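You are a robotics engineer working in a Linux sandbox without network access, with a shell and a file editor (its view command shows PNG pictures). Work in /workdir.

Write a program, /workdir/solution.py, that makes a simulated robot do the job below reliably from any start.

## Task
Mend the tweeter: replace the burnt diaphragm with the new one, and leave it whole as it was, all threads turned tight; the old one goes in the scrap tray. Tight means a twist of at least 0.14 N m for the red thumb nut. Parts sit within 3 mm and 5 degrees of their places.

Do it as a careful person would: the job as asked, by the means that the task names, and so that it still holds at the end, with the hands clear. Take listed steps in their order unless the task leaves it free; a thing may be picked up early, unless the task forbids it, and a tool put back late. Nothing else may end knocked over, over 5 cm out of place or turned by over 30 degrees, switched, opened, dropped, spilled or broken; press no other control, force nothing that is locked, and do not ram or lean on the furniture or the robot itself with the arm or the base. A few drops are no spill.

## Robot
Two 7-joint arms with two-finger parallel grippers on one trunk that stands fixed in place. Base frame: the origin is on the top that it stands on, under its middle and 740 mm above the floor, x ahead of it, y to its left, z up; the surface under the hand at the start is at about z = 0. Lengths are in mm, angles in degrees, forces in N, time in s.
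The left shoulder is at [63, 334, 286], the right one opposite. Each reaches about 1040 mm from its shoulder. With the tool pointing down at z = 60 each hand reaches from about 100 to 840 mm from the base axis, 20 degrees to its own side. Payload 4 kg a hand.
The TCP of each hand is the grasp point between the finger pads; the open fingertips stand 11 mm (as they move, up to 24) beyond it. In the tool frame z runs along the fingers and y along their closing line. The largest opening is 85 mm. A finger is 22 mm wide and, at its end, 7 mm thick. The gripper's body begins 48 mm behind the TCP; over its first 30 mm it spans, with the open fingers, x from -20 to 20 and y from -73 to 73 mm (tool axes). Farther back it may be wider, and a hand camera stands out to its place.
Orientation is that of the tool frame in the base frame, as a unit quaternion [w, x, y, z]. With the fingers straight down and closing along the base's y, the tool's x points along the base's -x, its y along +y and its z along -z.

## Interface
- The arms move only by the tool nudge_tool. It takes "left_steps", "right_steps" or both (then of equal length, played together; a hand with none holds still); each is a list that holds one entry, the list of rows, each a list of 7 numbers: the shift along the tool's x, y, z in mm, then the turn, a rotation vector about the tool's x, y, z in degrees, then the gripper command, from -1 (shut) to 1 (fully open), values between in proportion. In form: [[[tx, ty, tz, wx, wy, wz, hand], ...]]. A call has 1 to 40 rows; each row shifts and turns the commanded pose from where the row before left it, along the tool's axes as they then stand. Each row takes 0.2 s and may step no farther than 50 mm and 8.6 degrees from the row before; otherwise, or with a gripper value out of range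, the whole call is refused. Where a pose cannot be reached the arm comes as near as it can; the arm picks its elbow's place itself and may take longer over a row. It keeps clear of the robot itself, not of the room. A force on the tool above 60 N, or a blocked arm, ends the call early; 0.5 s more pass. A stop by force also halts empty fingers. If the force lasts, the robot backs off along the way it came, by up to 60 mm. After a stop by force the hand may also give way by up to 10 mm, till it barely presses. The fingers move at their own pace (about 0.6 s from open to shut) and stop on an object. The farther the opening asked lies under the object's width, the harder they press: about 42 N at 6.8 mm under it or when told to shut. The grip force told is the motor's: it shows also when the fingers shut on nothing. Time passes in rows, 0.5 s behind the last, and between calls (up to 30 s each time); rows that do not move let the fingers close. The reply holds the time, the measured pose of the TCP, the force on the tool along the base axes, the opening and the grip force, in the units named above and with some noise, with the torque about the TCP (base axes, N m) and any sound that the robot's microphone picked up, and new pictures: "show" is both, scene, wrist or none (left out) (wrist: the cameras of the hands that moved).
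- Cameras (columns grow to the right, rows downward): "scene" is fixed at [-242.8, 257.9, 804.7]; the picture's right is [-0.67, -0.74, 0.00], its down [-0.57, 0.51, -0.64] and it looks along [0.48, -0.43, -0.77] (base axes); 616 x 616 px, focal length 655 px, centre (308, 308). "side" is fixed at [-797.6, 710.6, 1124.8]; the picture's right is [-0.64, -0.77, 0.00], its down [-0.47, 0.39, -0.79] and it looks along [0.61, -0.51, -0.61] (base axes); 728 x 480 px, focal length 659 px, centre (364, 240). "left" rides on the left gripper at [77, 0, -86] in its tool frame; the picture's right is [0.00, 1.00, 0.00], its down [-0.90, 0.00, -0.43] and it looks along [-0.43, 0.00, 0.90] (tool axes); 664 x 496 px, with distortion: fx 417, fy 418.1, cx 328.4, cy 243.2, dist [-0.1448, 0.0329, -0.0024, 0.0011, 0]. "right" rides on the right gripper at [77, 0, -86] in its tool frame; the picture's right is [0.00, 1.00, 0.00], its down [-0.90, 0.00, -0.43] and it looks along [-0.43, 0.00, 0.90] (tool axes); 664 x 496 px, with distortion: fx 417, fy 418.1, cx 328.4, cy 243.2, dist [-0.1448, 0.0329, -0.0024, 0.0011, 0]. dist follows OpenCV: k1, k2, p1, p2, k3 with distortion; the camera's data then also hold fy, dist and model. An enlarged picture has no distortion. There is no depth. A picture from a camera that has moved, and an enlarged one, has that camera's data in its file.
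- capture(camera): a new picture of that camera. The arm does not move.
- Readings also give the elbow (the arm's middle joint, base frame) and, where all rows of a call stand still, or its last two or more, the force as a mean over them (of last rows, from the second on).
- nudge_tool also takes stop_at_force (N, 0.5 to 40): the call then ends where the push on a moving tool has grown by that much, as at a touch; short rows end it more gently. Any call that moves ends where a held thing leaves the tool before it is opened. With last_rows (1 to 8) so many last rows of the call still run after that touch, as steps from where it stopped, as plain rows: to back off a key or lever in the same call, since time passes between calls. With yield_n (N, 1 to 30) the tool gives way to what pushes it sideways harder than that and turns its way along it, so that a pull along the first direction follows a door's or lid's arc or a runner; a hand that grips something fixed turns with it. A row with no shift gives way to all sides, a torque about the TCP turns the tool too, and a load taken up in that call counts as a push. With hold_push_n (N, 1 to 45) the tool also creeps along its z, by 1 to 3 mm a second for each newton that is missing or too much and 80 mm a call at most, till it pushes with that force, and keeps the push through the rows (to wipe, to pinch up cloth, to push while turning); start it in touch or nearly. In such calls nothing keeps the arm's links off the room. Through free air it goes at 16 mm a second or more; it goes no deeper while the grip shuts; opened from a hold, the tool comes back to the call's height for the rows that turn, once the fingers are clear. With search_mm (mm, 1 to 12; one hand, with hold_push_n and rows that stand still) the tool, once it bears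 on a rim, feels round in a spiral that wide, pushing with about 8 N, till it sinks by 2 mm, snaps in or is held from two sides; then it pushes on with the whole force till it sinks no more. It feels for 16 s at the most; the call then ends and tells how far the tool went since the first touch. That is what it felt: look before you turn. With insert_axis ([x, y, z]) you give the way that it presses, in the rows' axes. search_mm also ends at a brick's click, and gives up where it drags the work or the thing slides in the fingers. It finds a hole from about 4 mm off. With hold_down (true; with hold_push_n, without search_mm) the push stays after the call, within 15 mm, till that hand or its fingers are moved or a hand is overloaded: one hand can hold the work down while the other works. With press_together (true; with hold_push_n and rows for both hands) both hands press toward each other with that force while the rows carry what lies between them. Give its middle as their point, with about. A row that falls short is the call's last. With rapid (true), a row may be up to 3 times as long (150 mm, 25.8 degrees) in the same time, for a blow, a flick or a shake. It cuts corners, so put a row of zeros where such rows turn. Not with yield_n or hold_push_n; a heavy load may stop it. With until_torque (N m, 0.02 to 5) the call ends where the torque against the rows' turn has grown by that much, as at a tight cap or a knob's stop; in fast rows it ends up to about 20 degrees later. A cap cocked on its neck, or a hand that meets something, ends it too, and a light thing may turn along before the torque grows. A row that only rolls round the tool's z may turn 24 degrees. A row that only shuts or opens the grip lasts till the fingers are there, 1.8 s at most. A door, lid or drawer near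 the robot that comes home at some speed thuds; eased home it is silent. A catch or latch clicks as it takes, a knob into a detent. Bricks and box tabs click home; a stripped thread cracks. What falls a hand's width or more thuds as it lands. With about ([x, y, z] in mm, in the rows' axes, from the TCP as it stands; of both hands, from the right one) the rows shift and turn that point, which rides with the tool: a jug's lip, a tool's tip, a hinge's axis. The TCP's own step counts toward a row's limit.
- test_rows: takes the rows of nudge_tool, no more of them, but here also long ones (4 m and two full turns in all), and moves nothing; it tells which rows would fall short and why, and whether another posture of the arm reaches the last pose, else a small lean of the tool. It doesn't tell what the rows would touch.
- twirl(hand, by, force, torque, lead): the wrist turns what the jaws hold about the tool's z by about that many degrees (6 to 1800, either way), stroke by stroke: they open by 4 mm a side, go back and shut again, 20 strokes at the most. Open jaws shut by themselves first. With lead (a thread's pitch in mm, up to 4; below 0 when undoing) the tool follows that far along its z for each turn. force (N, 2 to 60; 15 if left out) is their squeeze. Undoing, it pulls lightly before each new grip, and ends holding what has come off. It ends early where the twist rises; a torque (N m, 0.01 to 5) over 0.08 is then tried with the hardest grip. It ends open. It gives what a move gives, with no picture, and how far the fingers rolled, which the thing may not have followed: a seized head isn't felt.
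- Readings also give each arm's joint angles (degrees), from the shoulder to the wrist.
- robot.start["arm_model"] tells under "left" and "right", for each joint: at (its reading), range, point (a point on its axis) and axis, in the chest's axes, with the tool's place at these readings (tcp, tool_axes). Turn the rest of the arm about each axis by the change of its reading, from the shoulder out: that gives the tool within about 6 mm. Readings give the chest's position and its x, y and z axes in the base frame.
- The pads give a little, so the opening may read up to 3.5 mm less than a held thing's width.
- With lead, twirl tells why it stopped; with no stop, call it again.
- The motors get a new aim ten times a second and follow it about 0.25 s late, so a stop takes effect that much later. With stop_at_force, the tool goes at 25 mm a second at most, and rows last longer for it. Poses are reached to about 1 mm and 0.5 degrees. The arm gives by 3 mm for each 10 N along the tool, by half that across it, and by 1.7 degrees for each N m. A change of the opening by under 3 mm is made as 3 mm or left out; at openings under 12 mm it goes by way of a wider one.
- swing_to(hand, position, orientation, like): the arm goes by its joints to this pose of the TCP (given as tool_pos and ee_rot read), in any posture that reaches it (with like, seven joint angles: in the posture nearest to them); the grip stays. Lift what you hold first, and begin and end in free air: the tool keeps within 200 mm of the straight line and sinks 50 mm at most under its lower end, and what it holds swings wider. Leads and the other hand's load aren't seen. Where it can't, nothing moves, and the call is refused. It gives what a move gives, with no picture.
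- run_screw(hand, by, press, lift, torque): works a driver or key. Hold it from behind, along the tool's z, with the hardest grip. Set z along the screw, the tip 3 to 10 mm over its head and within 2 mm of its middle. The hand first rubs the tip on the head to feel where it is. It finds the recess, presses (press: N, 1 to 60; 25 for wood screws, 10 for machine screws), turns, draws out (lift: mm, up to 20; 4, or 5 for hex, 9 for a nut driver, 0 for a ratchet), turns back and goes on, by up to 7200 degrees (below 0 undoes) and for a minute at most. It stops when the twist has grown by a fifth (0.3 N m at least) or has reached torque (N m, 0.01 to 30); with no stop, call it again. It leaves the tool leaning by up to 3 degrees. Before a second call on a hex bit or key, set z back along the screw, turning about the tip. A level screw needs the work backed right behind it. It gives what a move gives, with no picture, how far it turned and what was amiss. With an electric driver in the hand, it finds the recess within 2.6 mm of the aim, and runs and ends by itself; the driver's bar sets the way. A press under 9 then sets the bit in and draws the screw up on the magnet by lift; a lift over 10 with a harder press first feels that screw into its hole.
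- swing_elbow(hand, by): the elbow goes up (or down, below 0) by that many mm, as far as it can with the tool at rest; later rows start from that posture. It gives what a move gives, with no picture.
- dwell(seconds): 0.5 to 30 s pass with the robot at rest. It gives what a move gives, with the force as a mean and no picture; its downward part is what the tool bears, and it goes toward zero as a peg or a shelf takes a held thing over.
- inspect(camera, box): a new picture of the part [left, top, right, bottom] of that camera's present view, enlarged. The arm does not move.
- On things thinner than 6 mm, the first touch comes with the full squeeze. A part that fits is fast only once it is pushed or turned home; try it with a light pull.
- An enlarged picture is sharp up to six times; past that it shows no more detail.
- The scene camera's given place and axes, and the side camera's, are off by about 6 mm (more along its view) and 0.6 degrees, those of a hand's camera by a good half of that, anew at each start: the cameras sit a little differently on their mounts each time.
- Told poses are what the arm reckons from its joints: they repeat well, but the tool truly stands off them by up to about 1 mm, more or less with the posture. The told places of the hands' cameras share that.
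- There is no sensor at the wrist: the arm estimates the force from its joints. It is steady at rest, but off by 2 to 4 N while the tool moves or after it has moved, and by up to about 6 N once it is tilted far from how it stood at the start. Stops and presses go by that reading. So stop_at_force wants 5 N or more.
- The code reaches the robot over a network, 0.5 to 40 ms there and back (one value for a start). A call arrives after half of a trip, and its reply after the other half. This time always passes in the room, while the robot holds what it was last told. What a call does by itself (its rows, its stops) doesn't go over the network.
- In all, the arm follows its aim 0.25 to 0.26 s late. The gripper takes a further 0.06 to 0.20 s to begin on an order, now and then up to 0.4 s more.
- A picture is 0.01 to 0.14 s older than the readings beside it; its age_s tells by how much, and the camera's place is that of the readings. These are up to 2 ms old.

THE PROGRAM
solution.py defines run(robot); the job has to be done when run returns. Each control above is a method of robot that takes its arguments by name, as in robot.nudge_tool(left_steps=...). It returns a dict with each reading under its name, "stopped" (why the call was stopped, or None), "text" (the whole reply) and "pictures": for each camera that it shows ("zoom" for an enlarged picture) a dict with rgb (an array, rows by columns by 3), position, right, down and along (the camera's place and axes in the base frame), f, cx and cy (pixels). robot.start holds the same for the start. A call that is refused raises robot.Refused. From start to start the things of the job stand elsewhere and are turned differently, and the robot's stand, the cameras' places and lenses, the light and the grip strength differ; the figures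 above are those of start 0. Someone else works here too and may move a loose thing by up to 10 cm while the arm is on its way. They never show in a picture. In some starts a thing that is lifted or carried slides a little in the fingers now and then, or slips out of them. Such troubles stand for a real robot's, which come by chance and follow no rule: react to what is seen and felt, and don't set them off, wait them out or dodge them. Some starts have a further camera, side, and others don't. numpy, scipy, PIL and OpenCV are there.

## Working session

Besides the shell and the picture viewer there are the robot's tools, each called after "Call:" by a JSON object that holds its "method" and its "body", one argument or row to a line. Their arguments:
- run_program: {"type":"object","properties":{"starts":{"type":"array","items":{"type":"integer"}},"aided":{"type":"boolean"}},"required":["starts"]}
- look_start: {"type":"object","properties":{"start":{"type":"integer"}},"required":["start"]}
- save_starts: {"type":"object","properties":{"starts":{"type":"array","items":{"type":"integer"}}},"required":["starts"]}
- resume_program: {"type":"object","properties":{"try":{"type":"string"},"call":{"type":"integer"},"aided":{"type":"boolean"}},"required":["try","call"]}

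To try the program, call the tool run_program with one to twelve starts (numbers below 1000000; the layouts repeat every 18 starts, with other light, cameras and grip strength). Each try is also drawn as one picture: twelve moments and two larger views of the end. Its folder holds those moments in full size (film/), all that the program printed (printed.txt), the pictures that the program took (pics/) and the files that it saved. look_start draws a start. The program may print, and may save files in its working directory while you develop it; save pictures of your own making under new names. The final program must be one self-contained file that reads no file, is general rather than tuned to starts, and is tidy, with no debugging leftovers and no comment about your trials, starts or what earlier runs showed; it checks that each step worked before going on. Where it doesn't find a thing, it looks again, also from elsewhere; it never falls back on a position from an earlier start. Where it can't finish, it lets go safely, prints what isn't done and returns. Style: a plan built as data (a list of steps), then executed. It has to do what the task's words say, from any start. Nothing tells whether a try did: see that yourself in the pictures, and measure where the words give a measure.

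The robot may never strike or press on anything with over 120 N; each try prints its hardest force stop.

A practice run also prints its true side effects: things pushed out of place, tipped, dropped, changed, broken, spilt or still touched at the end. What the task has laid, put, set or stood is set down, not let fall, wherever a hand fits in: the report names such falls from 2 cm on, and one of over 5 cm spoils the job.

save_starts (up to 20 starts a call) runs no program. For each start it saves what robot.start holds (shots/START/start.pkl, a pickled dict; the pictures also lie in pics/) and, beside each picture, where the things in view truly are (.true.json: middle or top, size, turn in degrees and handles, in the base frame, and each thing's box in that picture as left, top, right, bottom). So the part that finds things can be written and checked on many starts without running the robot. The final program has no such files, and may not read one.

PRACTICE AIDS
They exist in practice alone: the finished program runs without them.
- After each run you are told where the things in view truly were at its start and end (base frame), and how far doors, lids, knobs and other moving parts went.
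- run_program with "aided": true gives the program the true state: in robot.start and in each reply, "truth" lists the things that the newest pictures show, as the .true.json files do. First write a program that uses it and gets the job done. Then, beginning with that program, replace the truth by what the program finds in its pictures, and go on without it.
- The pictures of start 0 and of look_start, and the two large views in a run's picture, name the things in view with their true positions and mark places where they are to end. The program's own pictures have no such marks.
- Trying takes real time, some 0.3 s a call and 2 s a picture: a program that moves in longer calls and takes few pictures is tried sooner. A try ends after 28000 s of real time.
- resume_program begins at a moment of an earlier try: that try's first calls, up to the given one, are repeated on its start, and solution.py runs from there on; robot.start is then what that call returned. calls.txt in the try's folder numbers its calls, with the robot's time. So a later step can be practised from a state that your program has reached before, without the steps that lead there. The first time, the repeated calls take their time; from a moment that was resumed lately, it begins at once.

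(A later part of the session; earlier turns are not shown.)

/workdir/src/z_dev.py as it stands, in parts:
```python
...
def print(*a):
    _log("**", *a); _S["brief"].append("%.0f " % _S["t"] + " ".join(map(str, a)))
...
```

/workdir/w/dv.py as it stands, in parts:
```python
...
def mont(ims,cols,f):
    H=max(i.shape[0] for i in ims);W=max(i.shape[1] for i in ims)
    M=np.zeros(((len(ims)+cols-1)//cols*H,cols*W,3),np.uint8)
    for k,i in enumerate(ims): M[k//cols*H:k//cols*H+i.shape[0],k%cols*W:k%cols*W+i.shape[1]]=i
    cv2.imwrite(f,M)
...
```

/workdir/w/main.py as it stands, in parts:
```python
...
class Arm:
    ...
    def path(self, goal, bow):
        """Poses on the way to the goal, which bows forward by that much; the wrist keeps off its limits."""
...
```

View /workdir/start0/pics/000_scene.png

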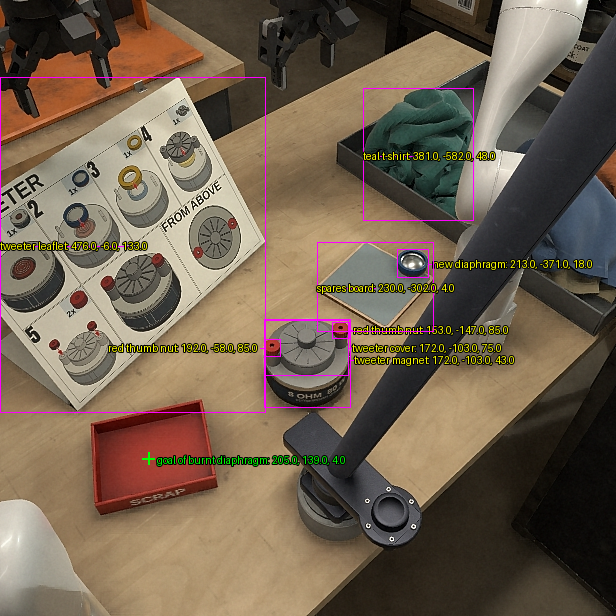

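```bash
cd /workdir; ls runs | tail -30; ls runs/$(ls runs | tail -1); cat w/t14.py; cat w/dv.py; cat w/show.py; cat w/st.py
```

```text
008_start1
009_start0
009_start1
009_start17
010_start0
010_start1
011_start18
011_start20
011_start21
011_start22
011_start23
011_start25
011_start26
011_start27
011_start29
011_start30
011_start31
011_start33
012_start36
012_start37
012_start38
012_start39
012_start40
012_start41
012_start43
012_start45
012_start46
012_start47
012_start50
012_start52
calls.txt
film
film.png
log.txt
map.png
pics
printed.txt
solution.py
import sys,re,time; sys.path.insert(0,'w')
from dv import *
from multiprocessing import Pool
def arr(s): return np.array([float(x) for x in s.replace(',',' ').split()])
def cases(pat):
    out=[]
    for d in sorted(glob.glob(pat)):
        L=open(d+'/log.txt').read().split('\n'); pm=picmap(d); fix={'left':np.zeros(6),'right':np.zeros(6)}; gains={}; pics=[]; T=None; seen=set()
        for i,l in enumerate(L):
            if '    pic' in l:
                k=int(l.split()[1][1:]); cam=re.search(r"'camera': '(\w+)'",l).group(1); pics.append((k,cam))
                if cam in fix and cam not in gains and 'capture' in l: gains[cam]=white_balance(pic(pm[k]))
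            if ' calib ' in l:
                fix[cam]=np.array(eval(re.search(r'calib (\[.*?\])',l).group(1))); m=re.search(r'\] (\[.*?\]) yaw (\S+)',l)
                if len(gains)==1: T=upright(*eval(m.group(1)),float(m.group(2)))
            m=re.search(r'lying (\w+) from \[(.*?)\] (\[.*?\]) yaw (\S+) tilt (\S+) match (\S+)',l)
            if m:
                near=arr(m.group(2)); tr=[]
                for x in L[i+1:i+4]:
                    t=re.search(r'TRUE [a-z ]+ (\[.*?\]) (\S+) (\S+)',x)
                    if not t: break
                    tr.append((np.array(eval(t.group(1))),float(t.group(3))))
                tr=min(tr,key=lambda t:np.linalg.norm(t[0][:2]-near[:2])) if tr else None
                key=(m.group(1),tuple((near[:2]//25)),None if tr is None else tr[1])
                if key in seen: continue
                seen.add(key)
                out.append(dict(d=d,k=pics[-1][0],sh=m.group(1),near=near,files=[pm[k] for k,_ in pics[-2:]],fix=fix[cam].copy(),gains=gains.get(cam,np.ones(3)),T=T,tr=tr,old=(float(m.group(5)),float(m.group(6)))))
    return out
SEAT={'COVER':56,'RING':61,'NUT':78,'NEW_DIAPHRAGM':49,'OLD_DIAPHRAGM':49}
def setup(c):
    shape=globals()[c['sh']]; V=[View(pic(f),c['fix'],c['gains']) for f in c['files']]; T=c['T']
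    x=0 if c['sh']!='NUT' else min((49,-49),key=lambda x:np.linalg.norm(apply(T,(x,0,0))[:2]-c['near'][:2]))
    return shape,V,T@upright(x,0,SEAT[c['sh']]),[(MAGNET,T)]
def one(c):
    shape,V,seat,others=setup(c); t=time.process_time()
    p,m=fit_lying(shape,c['near'],seat,V,others); tr=c['tr']; mid=apply(p,UP*shape.height/2)
    there=tr is not None and np.linalg.norm(tr[0][:2]-c['near'][:2])<30
    good=there and np.linalg.norm(mid-tr[0])<5 and abs(tilt(p)-tr[1])<5
    tag=('ok' if good else 'BAD') if there else 'none'
    return tag,m,'%s %s#%d %s near %s old t%.0f m%.2f | new %s t%.0f m%.2f | true %s  %.0fs'%(tag,c['d'][-2:],c['k'],c['sh'][:4],c['near'].round(),*c['old'],mid.round(),tilt(p),m,tr and (tr[0].tolist(),tr[1]),time.process_time()-t)
if __name__=='__main__':
    C=cases('runs/012_*'); pickle.dump(C,open('w/lying.pkl','wb'))
    T=[c for c in C if c['tr'] is not None and np.linalg.norm(c['tr'][0][:2]-c['near'][:2])<30]; N=[c for c in C if not any(c is t for t in T)]
    print(len(T),len(N))
    with Pool(2) as P: R=P.map(one,T+N[::max(1,len(N)//14)],1)
    print('\n'.join(l for t,m,l in R if t=='BAD' or (t=='ok' and (m<.65 or 'COVE' in l)) or (t=='none' and m>.3)))
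    print('ok',sum(t=='ok' for t,m,l in R),[round(m,2) for t,m,l in R if t=='none'])
import sys,json,glob,os,pickle
import numpy as np,cv2
np.set_printoptions(precision=2,suppress=True,linewidth=200)
src=''.join(open(f).read() for f in sorted(glob.glob('/workdir/src/[a-y]_*.py')))
open('/workdir/w/main.py','w').write(src)
sys.path.insert(0,'/workdir/w')
from main import *
def pic(f):
    if not f.endswith('.png'): f+='.png'
    d=json.load(open(f[:-4]+'.json')); d['rgb']=cv2.imread(f)[...,::-1].copy(); return d
def draw(view,items,s=2,im=None):
    if im is None: im=cv2.resize(np.ascontiguousarray(view.picture['rgb'][...,::-1]),None,fx=s,fy=s,interpolation=cv2.INTER_CUBIC)
    for shape,place,*o in items:
        p,n=shown_edges(shape,place,view,o[0] if o else ())
        for u in view.project(apply(place,p)):
            cv2.circle(im,tuple(int(round(x)) for x in ((u+0.5)*s-0.5)*16),16,(0,255,0),-1,cv2.LINE_AA,4)
    return im
def crop(im,view,P,r,s=2,out=600):
    u=(view.project(P)+.5)*s; h=r*view.scale(P)*s
    M=np.array([[out/2/h,0,out/2-u[0]*out/2/h],[0,out/2/h,out/2-u[1]*out/2/h]])
    return cv2.warpAffine(im,M,(out,out),flags=cv2.INTER_CUBIC)
def mont(ims,cols,f):
    H=max(i.shape[0] for i in ims);W=max(i.shape[1] for i in ims)
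    M=np.zeros(((len(ims)+cols-1)//cols*H,cols*W,3),np.uint8)
    for k,i in enumerate(ims): M[k//cols*H:k//cols*H+i.shape[0],k%cols*W:k%cols*W+i.shape[1]]=i
    cv2.imwrite(f,M)
def picmap(d):
    fs=sorted(f[:-5] for f in glob.glob(d+'/pics/*.json') if not f.endswith('.true.json') and '/000_' not in f)
    fs.sort(key=lambda f:int(f.split('/')[-1].split('_')[0]))
    ks=[int(l.split()[1][1:]) for l in open(d+'/log.txt') if '    pic' in l]
    return dict(zip(ks,fs))
import sys; sys.path.insert(0,'/workdir/w')
from dv import *
ims=[]
for a in sys.argv[2:]:
    run,ks=a.split(':'); pm=picmap('/workdir/runs/'+run)
    for k in ks.split(','):
        im=cv2.imread(pm[int(k)]+'.png'); im=cv2.resize(im,(int(im.shape[1]*372/im.shape[0]),372),interpolation=cv2.INTER_AREA)[:,:498]; cv2.putText(im,f'{run[-2:]}#{k}',(5,20),0,.6,(0,255,0),2); ims.append(im)
mont(ims,int(sys.argv[1]),'/workdir/w/o.png')
import re,glob,sys,collections,numpy as np
run=sys.argv[1]
M=collections.defaultdict(list)
for f in sorted(glob.glob(f'/workdir/runs/{run}_*/log.txt')):
    L=open(f).read().split('\n'); ctx=None; prev=[]
    for i,l in enumerate(L):
        m=re.search(r' >(\w+)',l)
        if m: ctx=m.group(1); 
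        if ' grip [' in l: 
            ctx='line_up'; a=eval(re.search(r'grip (\[.*?\])',l).group(1)); b=eval(re.search(r'grip (\[.*?\])',g0).group(1)); d=np.subtract(a,b)
            M['slide'].append((f.split('/')[3][4:],l.split()[0],d.round(1).tolist(),re.search(r'lean (\S+)',l).group(1))) if np.linalg.norm(d)>1.7 else None
        if '>check_grip' in l: g0=l
        m=re.search(r'(refine|lying) (\w+) .*match (\S+)',l)
        if m: M[(ctx,m.group(1)[0],m.group(2))].append(float(m.group(3)))
        m=re.search(r'nudge . \d+ (\[.*?\]) F (\[.*?\])',l)
        if m: prev.append((eval(m.group(1))[2],eval(m.group(2))[2]))
        m=re.search(r'pull (\w+)',l)
        if m:
            k=-1 if m.group(1)=='True' else -2
            M['pull'+m.group(1)].append((round(prev[k][0]-prev[k-1][0],1),prev[k][1]))
for k,v in M.items():
    if k=='slide': print(k,*v,sep='\n  ')
    elif isinstance(k,str): print(k,'rise',np.percentile([a for a,b in v],(0,10,50,90,100)).round(1),'F',np.percentile([b for a,b in v],(0,10,50,90,100)).round(1))
    else: print(*k,len(v),np.percentile(v,(0,10,50,100)).round(2))
```

```bash
cd /workdir; grep -n "did not get there\|force on\|overload" runs/012_*/log.txt | grep -v "out of reach" | sed 's/  */ /g' | cut -c1-260 | head -40; python3 - <<'E'
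import json,glob
for s in (0,1,2,4):
    f=glob.glob(f'shots/{s}/**/*scene*.true.json',recursive=True) or glob.glob(f'shots/*{s}*/**/*scene*.true.json',recursive=True)
    d=json.load(open(f[0])); d=d if isinstance(d,list) else d.get('things',d)
    print(s,[(t['name'],t.get('centre'),t.get('size'),t.get('yaw')) for t in d if any(k in t['name'] for k in ('leaflet','magnet','tray','board'))])
E
```

```text
runs/012_start39/log.txt:1942:4419.4 #1254 nudge r 36 [525.8, 308.6, 156.1] F [3.9, -1.1, 5.3] g 84.4 0.0 q [46, 58, -18, 48, 15, 50, -4] ['stopped in row 36 (right hand): the force on the tool passed its limit at 76 N (the readings are from after the stop); t
runs/012_start39/log.txt:1943:4419.4 #1254 ** the right arm did not get there: stopped in row 36 (right hand): the force on the tool passed its limit at 76 N (the readings are from after the stop); the commanded pose is now the measured one
runs/012_start40/log.txt:822:1062.0 #560 nudge l 16 [504.4, -337.3, 156.7] F [2.2, -1.2, 0.6] g 84.8 0.0 q [56, 65, 7, 28, -12, 67, -50] ['stopped in row 12 (left hand): the force on the tool passed its limit at 83 N (the readings are from after the stop); the
runs/012_start40/log.txt:823:1062.0 #560 ** the left arm did not get there: stopped in row 12 (left hand): the force on the tool passed its limit at 83 N (the readings are from after the stop); the commanded pose is now the measured one
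runs/012_start40/log.txt:828:1066.9 #564 nudge l 21 [435.8, -124.0, 148.0] F [-2.0, 0.6, 1.6] g 74.0 0.0 q [51, 38, 2, 83, -3, 47, -26] ['stopped in row 13 (left hand): the force on the tool passed its limit at 68 N (the readings are from after the stop); the 
runs/012_start40/log.txt:829:1066.9 #564 ** the left arm did not get there: stopped in row 13 (left hand): the force on the tool passed its limit at 68 N (the readings are from after the stop); the commanded pose is now the measured one
runs/012_start40/log.txt:834:1071.2 #568 nudge l 12 [416.3, -20.7, 144.7] F [-0.8, -1.0, 0.1] g 85.2 0.1 q [43, 30, -1, 98, -1, 44, -15] ['stopped in row 8 (left hand): the force on the tool passed its limit at 73 N (the readings are from after the stop); the 
runs/012_start40/log.txt:835:1071.2 #568 ** the left arm did not get there: stopped in row 8 (left hand): the force on the tool passed its limit at 73 N (the readings are from after the stop); the commanded pose is now the measured one
runs/012_start43/log.txt:448: 508.7 #293 nudge l 21 [668.9, 29.2, 160.4] F [-2.2, -2.6, 2.2] g 84.0 0.0 q [39, 61, 42, 40, -35, 85, 12] ['stopped in row 21 (left hand): the force on the tool passed its limit at 79 N (the readings are from after the stop); the 
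runs/012_start43/log.txt:449: 508.7 #293 ** the left arm did not get there: stopped in row 21 (left hand): the force on the tool passed its limit at 79 N (the readings are from after the stop); the commanded pose is now the measured one
runs/012_start43/log.txt:527: 576.8 #341 nudge r 31 [817.4, -35.0, 158.1] F [2.4, 0.6, 5.2] g 84.0 0.1 q [16, 60, -15, 42, 14, 51, 15] ['stopped in row 31 (right hand): the force on the tool passed its limit at 64 N (the readings are from after the stop); the 
runs/012_start43/log.txt:528: 576.8 #341 ** the right arm did not get there: stopped in row 31 (right hand): the force on the tool passed its limit at 64 N (the readings are from after the stop); the commanded pose is now the measured one
runs/012_start47/log.txt:825:1029.6 #548 ** the left arm did not get there: stopped in row 1 (left hand): the arm was blocked (upper arm on something outside); the commanded pose is now the measured one
runs/012_start47/log.txt:882:1095.0 #584 ** the right arm did not get there: stopped in row 13 (right hand): the arm was blocked (hand on something outside); the commanded pose is now the measured one
runs/012_start47/log.txt:933:1145.3 #614 ** the right arm did not get there: stopped in row 13 (right hand): the arm was blocked (hand on something outside); the commanded pose is now the measured one
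runs/012_start47/log.txt:984:1195.3 #644 ** the right arm did not get there: stopped in row 12 (right hand): the arm was blocked (hand on something outside); the commanded pose is now the measured one
runs/012_start47/log.txt:1035:1244.1 #674 ** the right arm did not get there: stopped in row 12 (right hand): the arm was blocked (hand on something outside); the commanded pose is now the measured one
0 [('tweeter magnet', [172.0, -103.0, 43.0], [122.0, 122.0, 86.0], -114.0), ('scrap tray', None, [140.0, 110.0], -117.0), ('tweeter leaflet', [476.0, -6.0, 133.0], [420.0, 193.0, 265.0], -78.0), ('spares board', [230.0, -302.0, 4.0], [140.0, 140.0, 8.0], -80.0)]
1 [('tweeter magnet', [371.0, -168.0, 43.0], [122.0, 122.0, 86.0], -30.0), ('scrap tray', None, [140.0, 110.0], -17.0), ('tweeter leaflet', [355.0, 141.0, 133.0], [420.0, 193.0, 265.0], 15.0), ('spares board', [574.0, -109.0, 4.0], [140.0, 140.0, 8.0], -3.0)]
2 [('tweeter magnet', [396.0, -60.0, 43.0], [122.0, 122.0, 86.0], -59.0), ('scrap tray', None, [140.0, 110.0], -20.0), ('tweeter leaflet', [449.0, 158.0, 133.0], [420.0, 193.0, 265.0], -4.0)]
4 [('tweeter magnet', [212.0, -113.0, 43.0], [122.0, 122.0, 86.0], -36.0), ('scrap tray', None, [140.0, 110.0], -104.0), ('tweeter leaflet', [523.0, -132.0, 133.0], [420.0, 193.0, 265.0], -90.0), ('spares board', [277.0, -360.0, 4.0], [140.0, 140.0, 8.0], -70.0), ('scrap tray', [267.0, 125.0, 15.0], [150.0, 120.0, 30.0], -104.0)]
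```

View /workdir/runs/012_start40/film.png

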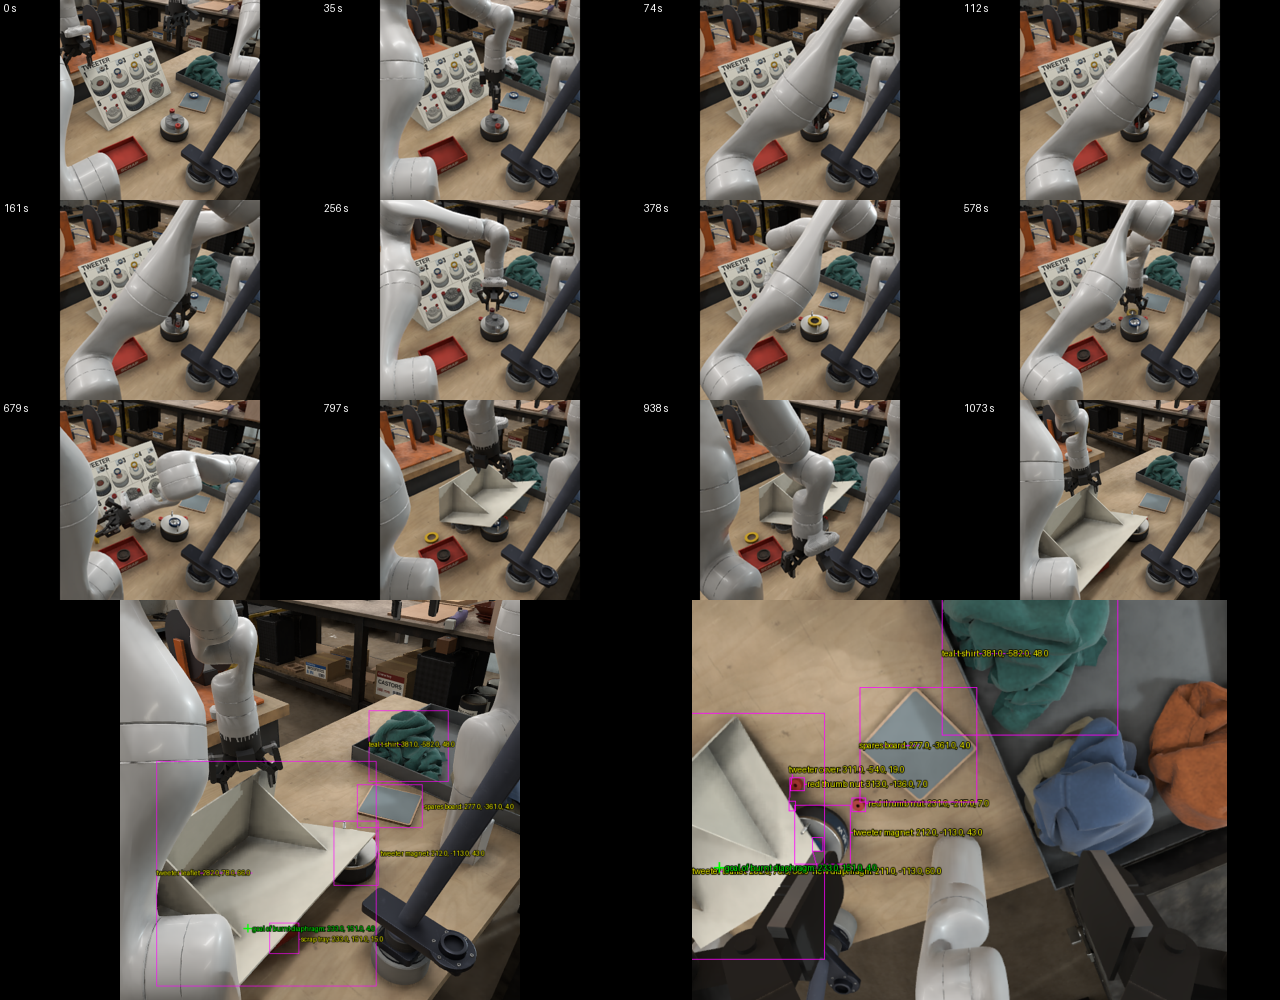

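```bash
cd /workdir; python3 - <<'E'
import cv2,glob,numpy as np,sys
sys.path.insert(0,'w')
from dv import mont
ims=[]
for f in sorted(glob.glob('runs/011_*/map.png'))[:8]:
    im=cv2.imread(f)[40:,60:-60].copy(); cv2.putText(im,f.split('/')[1],(5,15),0,.5,(255,255,255),1); ims.append(im)
mont(ims,4,'w/o.png')
E
```

```text
(no output)
```

View /workdir/w/o.png

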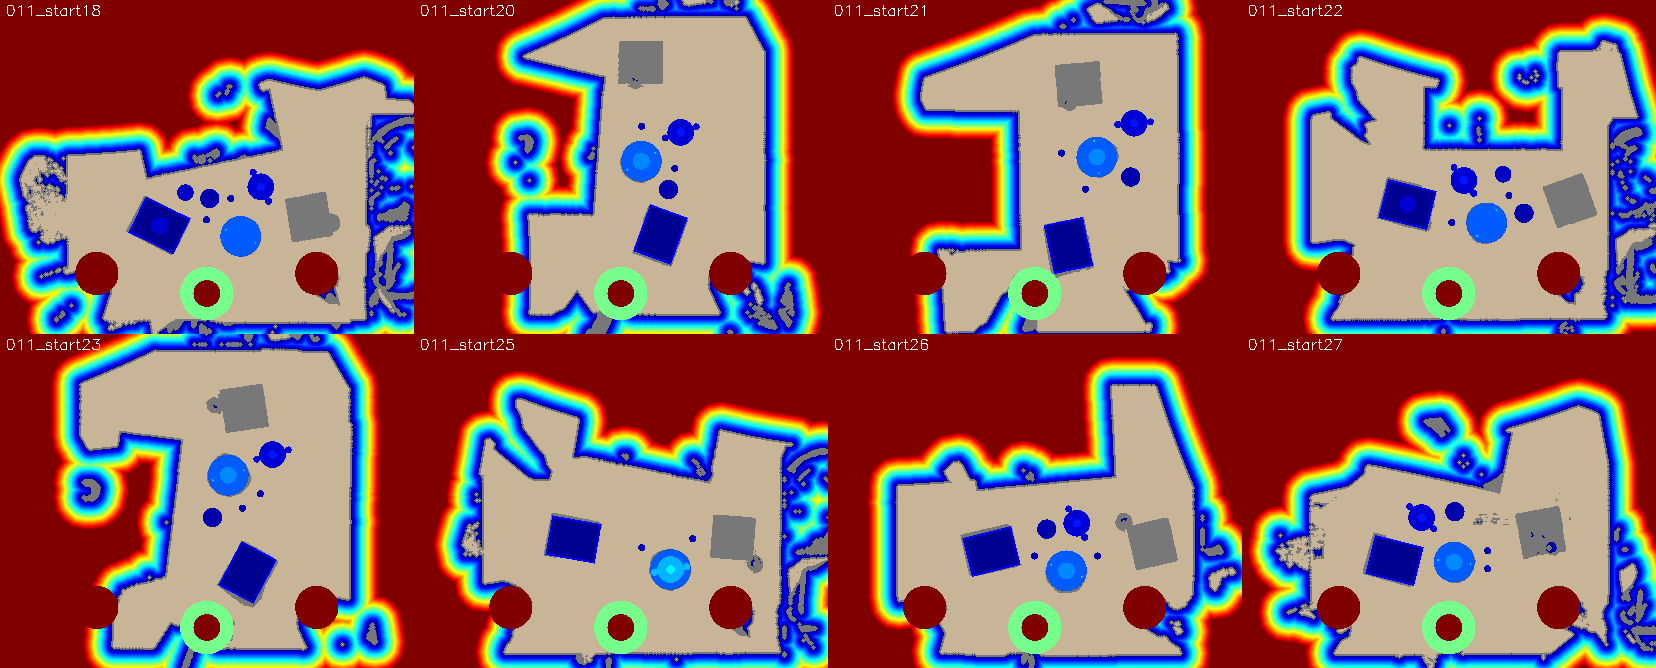

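```bash
cd /workdir; W=200 w/lg 012_start47 985 1100 | cut -c1-190 | head -60; python3 w/show.py 3 012_start47:$(grep "    pic" runs/012_start47/log.txt | awk '$1>1000 && $1<1100 {printf "%s,", substr($2,2)}' | sed 's/,$//' | cut -d, -f1-6)
```

```text
 989.3 #522 approach right [ 359. -190.6 345. ] twist 0 lean 0
 994.5 #524 swing r 0 [331.2,-456.7,450.2] F [1.8,0.9,-0.8] g 85.1 0.1 
 997.9 #526 swing l 0 [331.4,202.2,379.6] F [-1.6,1.6,0.1] g 85.1 0.1 
1001.9 #528 approach left [383.4 -48.4 328.2] twist 0 lean 25
1001.9 #530 refine mate [429.15,-94.5,-7.76] yaw 124.5 tilt 0.0 match 0.76
1001.9 #530 calib [-0.01,0.03,-7.67,0.03,-0.0,-0.0] [429.36,-94.72,0.0] yaw 124.5 tilt 0.0 miss 0.1
1007.7 #533 approach left [421.7 -86.3 179.8] twist 0 lean 0
1007.7 #534 refine mate [429.68,-95.92,0.61] yaw 124.5 tilt 0.2 match 0.70
1007.7 #534 calib [-0.12,-0.42,-7.49,0.19,0.14,0.02] [429.72,-96.42,0.0] yaw 124.5 tilt 0.0 miss 0.7
1012.0 #537 approach left [418.6 -98.9 179.8] twist 61 lean 0
1012.0 #538 refine mate [426.79,-93.87,-1.28] yaw 124.3 tilt 0.6 match 0.68
1012.0 #538 calib [2.27,1.45,-7.33,0.14,0.16,0.02] [426.42,-96.37,0.0] yaw 124.5 tilt 0.0 miss 1.7
1018.9 #541 approach left [429.9 -85.5 179.8] twist -61 lean 0
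1018.9 #542 refine mate [426.02,-96.96,0.92] yaw 124.4 tilt 0.3 match 0.70
1018.9 #542 calib [1.97,1.39,-7.07,0.1,0.19,0.05] [426.35,-96.18,0.0] yaw 124.4 tilt 0.0 miss 1.5
1018.9 #543 >examine second nut [444.65,-148.83,111.4] yaw 97.6 tilt 0.2
1026.4 #545 approach left [208.2 298.3 91.8] twist -124 lean 12
1029.6 #548 ** the left arm did not get there: stopped in row 1 (left hand): the arm was blocked (upper arm on something outside); the commanded pose is now the measured one
1031.4 #550 >pick_upright second nut
1031.4 #550 >reach_for second nut
1031.4 #550 >find second nut
1036.7 #552 approach left [359. 190.4 345. ] twist 0 lean 0
1041.2 #554 swing l 0 [331.7,456.5,449.9] F [-0.2,-0.9,0.3] g 85.1 0.0 ['hardest press of base,trunk or arm so far: 50 N']
1044.0 #556 swing r 0 [331.6,-203.3,379.9] F [1.3,-2.0,0.6] g 85.1 0.0 ['hardest press of base,trunk or arm so far: 50 N']
1044.0 #556 >examine second nut [444.65,-148.83,111.4] yaw 97.6 tilt 0.2
1047.5 #558 approach right [ 434.9 -154.6 149.8] twist 0 lean 0
1051.7 #561 approach right [ 440.7 -138.2 149.8] twist -102 lean 0
1051.7 #562 lying NUT from [ 444.6 -148.8 63.5] [451.32,-139.63,78.0] yaw 121.3 tilt 0.0 match 0.00
1051.7 #562 TRUE red thumb nut [400.0,-56.0,85.0] -58.0 0 [78.0,91.0]
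1059.4 #564 approach right [ 386.3 -177.5 327.8] twist 0 lean 25
1059.4 #565 spot_part [('0.83',[393.0,-29.0,0.0],0),('0.60',[486.0,250.0,0.0],0),('0.60',[543.0,175.0,0.0],0)]
1059.4 #565 spot_part [('0.75',[399.0,-47.0,66.0],0),('0.68',[525.0,121.0,66.0],0),('0.63',[312.0,-50.0,66.0],0)]
1059.4 #565 >examine second nut [444.65,-148.83,111.4] yaw 97.6 tilt 0.2
1065.3 #567 approach right [464.8 232. 90.5] twist -41 lean 12
1070.6 #570 approach right [483.9 228.1 92.3] twist 81 lean 12
1070.6 #571 lying NUT from [486. 250. 8.] [451.32,-139.63,78.0] yaw 121.3 tilt 0.0 match 0.00
1070.6 #571 TRUE red thumb nut [400.0,-56.0,85.0] -58.0 0 [78.0,91.0]
1070.6 #571 >examine second nut [444.65,-148.83,111.4] yaw 97.6 tilt 0.2
1078.7 #573 approach right [531.9 172.7 94.3] twist -41 lean 0
1083.6 #576 approach right [534.8 151.6 91.5] twist 61 lean 12
1083.6 #577 lying NUT from [543. 175. 8.] [451.32,-139.63,78.0] yaw 121.3 tilt 0.0 match 0.00
1083.6 #577 TRUE red thumb nut [400.0,-56.0,85.0] -58.0 0 [78.0,91.0]
1083.6 #579 spot_part [('0.77',[480.0,-23.0,0.0],0),('0.59',[567.0,379.0,0.0],0),('0.59',[639.0,346.0,0.0],0)]
1083.6 #579 spot_part [('0.80',[417.0,-47.0,66.0],0),('0.60',[597.0,247.0,66.0],0),('0.60',[495.0,316.0,66.0],0)]
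1083.6 #579 spot_part [('0.85',[363.0,19.0,0.0],0),('0.60',[600.0,334.0,0.0],0),('0.57',[291.0,400.0,0.0],0)]
1083.6 #579 spot_part [('0.77',[612.0,244.0,66.0],0),('0.65',[399.0,-44.0,66.0],0),('0.62',[348.0,-179.0,66.0],0)]
1090.8 #581 approach right [517.7 231.1 307.2] twist 0 lean 37
1090.8 #582 spot_part [('0.55',[426.0,298.0,0.0],0),('0.55',[537.0,283.0,0.0],0),('0.52',[615.0,262.0,0.0],0)]
1090.8 #582 spot_part [('0.54',[294.0,367.0,66.0],0),('0.54',[444.0,289.0,66.0],0),('0.50',[534.0,277.0,66.0],0)]
1090.8 #582 >examine second nut [444.65,-148.83,111.4] yaw 97.6 tilt 0.2
1095.0 #584 ** the right arm did not get there: stopped in row 13 (right hand): the arm was blocked (hand on something outside); the commanded pose is now the measured one
1096.7 #586 >pick_upright second nut
1096.7 #586 >reach_for second nut
1096.7 #586 >find second nut
1096.7 #586 >examine second nut [444.65,-148.83,111.4] yaw 97.6 tilt 0.2
```

View /workdir/runs/012_start47/film.png

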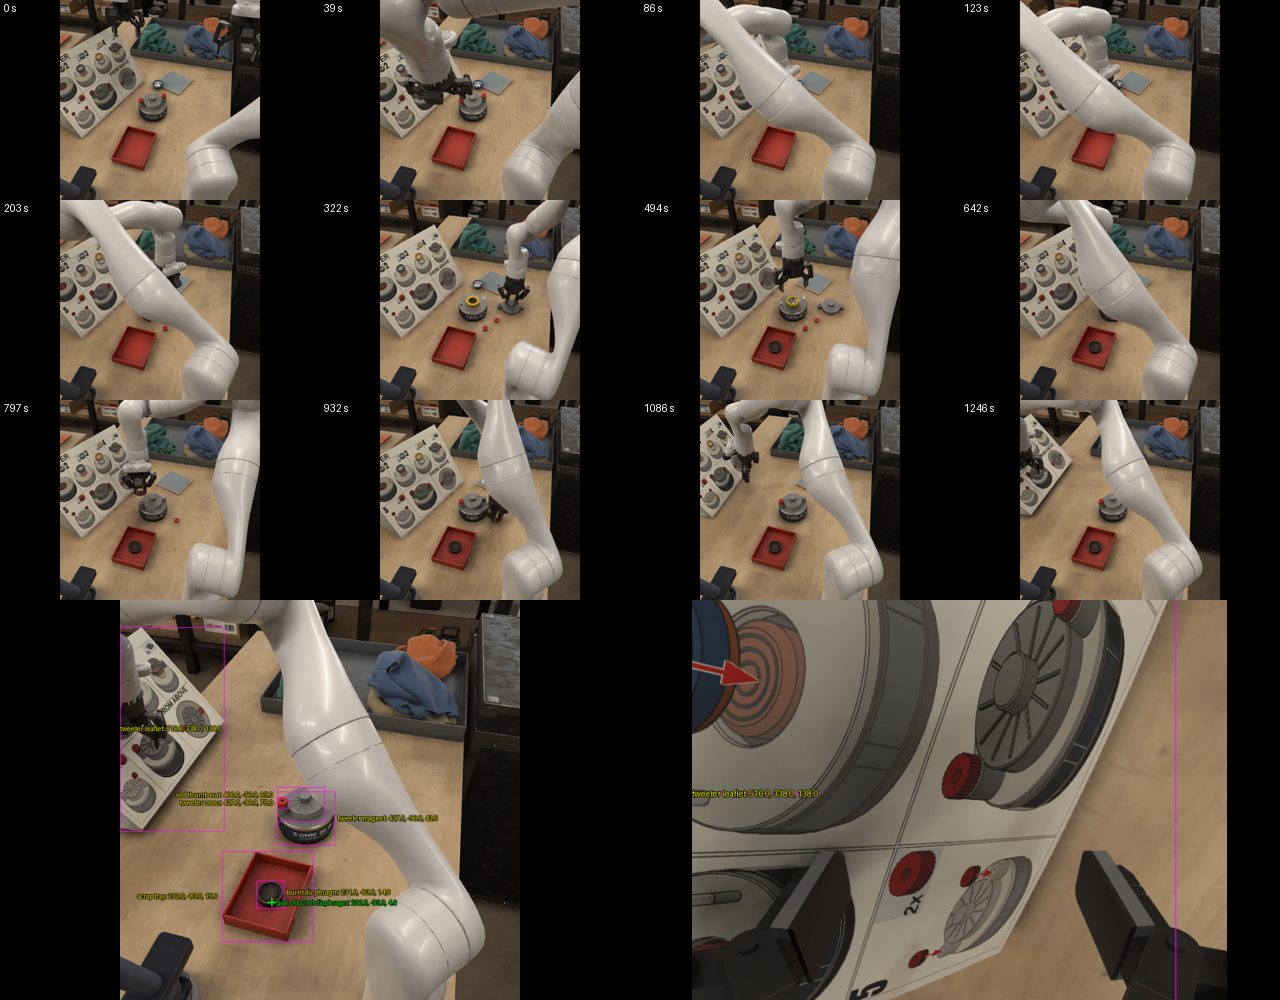

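```bash
cd /workdir; python3 w/st.py 011; python3 w/st.py 012 | grep -v "^  ("; grep -h "spot_tray" runs/011_*/log.txt | awk '{print $4,$5}' | tr -d "[(',"| awk '{printf "%s ",$1}'; echo; grep -h " land " runs/011_*/log.txt runs/012_*/log.txt | awk '{printf "%s ",$NF}'
```

```text
None r NUT_PAIR 48 [0.83 0.87 0.9  0.94]
measure r NUT 51 [0.09 0.95 0.99 1.  ]
pullFalse rise [0.  0.  0.  0.1 0.2] F [-10.9 -10.4  -7.7  -4.9  -3.5]
pullTrue rise [0.  2.2 3.1 3.6 3.8] F [-7.4 -1.6 -0.2  0.8  1. ]
measure r COVER 27 [0.68 0.7  0.77 0.84]
measure r RING 23 [0.79 0.86 0.97 1.  ]
measure r OLD_DIAPHRAGM 22 [0.47 0.79 0.86 0.92]
examine l OLD_DIAPHRAGM 2 [0.86 0.86 0.86 0.87]
find r mate 6 [0.31 0.34 0.62 0.73]
examine l NEW_DIAPHRAGM 11 [0.68 0.86 0.92 0.95]
measure r NEW_DIAPHRAGM 14 [0.76 0.86 0.91 0.95]
check_grip r NEW_DIAPHRAGM 11 [0.58 0.62 0.84 0.88]
line_up r POLE 11 [0.76 0.78 0.82 0.86]
check_seated r NEW_DIAPHRAGM 11 [0.72 0.76 0.94 0.99]
check_grip r RING 19 [0.57 0.7  0.94 0.98]
line_up r mate 67 [0.6  0.68 0.73 0.99]
check_seated r RING 11 [0.75 0.79 0.94 1.  ]
check_grip r COVER 26 [0.3  0.6  0.65 0.74]
check_seated r COVER 11 [0.7  0.74 0.79 0.85]
check_grip r NUT 22 [0.27 0.86 0.96 1.  ]
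check_seated r NUT 20 [0.82 0.91 0.97 1.  ]
slide
  ('start20', '466.2', [-5.5, -0.7, 7.2], '5.7')
  ('start20', '474.6', [6.8, -0.7, -6.9], '0.0')
  ('start20', '622.8', [1.1, -1.3, 0.0], '-0.0')
  ('start21', '598.8', [1.7, 0.5, 0.0], '-0.1')
  ('start29', '354.0', [0.5, 0.8, -2.5], '-0.0')
  ('start29', '551.2', [-2.2, 0.6, 0.0], '-0.1')
  ('start29', '696.4', [-1.6, 0.7, 0.0], '-0.1')
  ('start30', '586.6', [0.0, -0.1, 3.9], '-0.1')
  ('start30', '822.8', [1.7, -0.4, 0.0], '-0.3')
  ('start30', '971.8', [2.0, -0.3, 0.0], '-0.1')
  ('start31', '433.5', [-1.9, 1.9, 0.0], '-0.1')
  ('start31', '477.2', [-2.3, 0.6, 0.0], '-0.2')
  ('start31', '643.1', [-2.7, 0.3, 0.0], '0.1')
examine l COVER 4 [0.09 0.09 0.31 0.63]
examine r mate 4 [0.31 0.31 0.35 0.39]
examine l NUT 9 [0.   0.   0.88 0.98]
set_aside r mate 4 [0.59 0.59 0.6  0.77]
None r NUT_PAIR 48 [0.85 0.87 0.9  0.94]
find r NUT_PAIR 8 [0.87 0.87 0.9  0.92]
examine l NEW_DIAPHRAGM 39 [0.05 0.15 0.85 0.98]
measure r NEW_DIAPHRAGM 23 [0.74 0.79 0.9  0.96]
measure r NUT 98 [0.   0.   0.98 1.  ]
pullFalse rise [-0.1  0.   0.1  0.4  1.1] F [-14.  -12.9 -10.   -8.2  -6. ]
pullTrue rise [2.5 3.4 4.2 5.2 6.1] F [-2.7 -2.3 -1.   0.5  1.5]
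measure r COVER 50 [0.06 0.51 0.71 0.83]
measure r RING 54 [0.01 0.89 0.98 1.  ]
measure r OLD_DIAPHRAGM 27 [0.4  0.67 0.85 0.95]
examine l OLD_DIAPHRAGM 5 [0.37 0.37 0.46 0.89]
line_up r POLE 12 [0.79 0.79 0.82 0.85]
check_seated r NEW_DIAPHRAGM 11 [0.76 0.88 0.94 0.99]
examine l RING 35 [0.   0.02 0.93 0.99]
line_up r mate 42 [0.   0.63 0.85 1.  ]
check_seated r RING 10 [0.79 0.83 0.96 1.  ]
examine l COVER 282 [0.   0.08 0.16 0.79]
check_seated r COVER 7 [0.81 0.82 0.84 0.87]
check_seated r NUT 15 [0.92 0.95 0.98 1.  ]
examine l NUT 64 [0.   0.   0.92 0.98]
examine r mate 20 [0.36 0.42 0.54 0.84]
slide
find r mate 6 [0.38 0.44 0.66 0.73]
reach_for r mate 16 [0.01 0.01 0.02 0.09]
1.21 1.09 1.42 1.14 1.34 1.33 1.24 1.29 1.43 1.19 1.33 0.91 1.22 1.41 0.95 1.33 1.08 0.82 1.45 1.09 1.36 1.29 1.25 1.38 1.19 1.32 1.12 1.12 1.44 1.09 1.07 1.43 1.00 1.33 1.12 1.15 1.40 1.06 1.33 1.33 1.28 1.09 1.37 1.04 1.27 0.96 1.23 1.44 1.02 1.35 0.87 1.14 1.39 1.00 1.32 1.22 1.35 1.43 1.01 
0.90 0.77 0.73 0.10 -0.10 0.45 -0.03 -0.09 -inf -0.09 0.20 0.31 0.89 -0.09 0.49 0.40 0.88 0.87 -0.10 1.30 0.20 1.36 3.49 4.59 -0.14 -0.11 0.10 1.90 0.51 0.19 0.18 0.39 0.20 0.00 5.08 0.86 -0.10 2.00 0.30 2.36 5.87 5.46 4.97 5.51 4.88 0.97 0.29 -0.10 0.30 1.28 0.78 29.29 28.99 29.19 28.79 29.49 29.31 29.07 28.57 28.16 28.46 28.79 29.72 29.51 28.91 29.00 0.11 0.69 0.39 0.41 1.48 -0.21 0.41 0.09 1.39 0.87 0.01 2.19 1.05 5.17 5.26 0.34 0.28 0.60 0.50 0.16 0.67 -0.01 5.87 5.12 0.40 0.01 1.80 0.88 3.16 4.16 0.97 0.87 -0.55 0.77 0.30 2.00 0.09 0.64 0.58 -0.20 1.06 0.18 0.10 0.69 0.53 0.83 0.32 1.00 0.10 0.81 0.97 0.18 0.80 0.40 0.40 0.40 -0.13 1.17 -0.00 0.30 0.00 
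```

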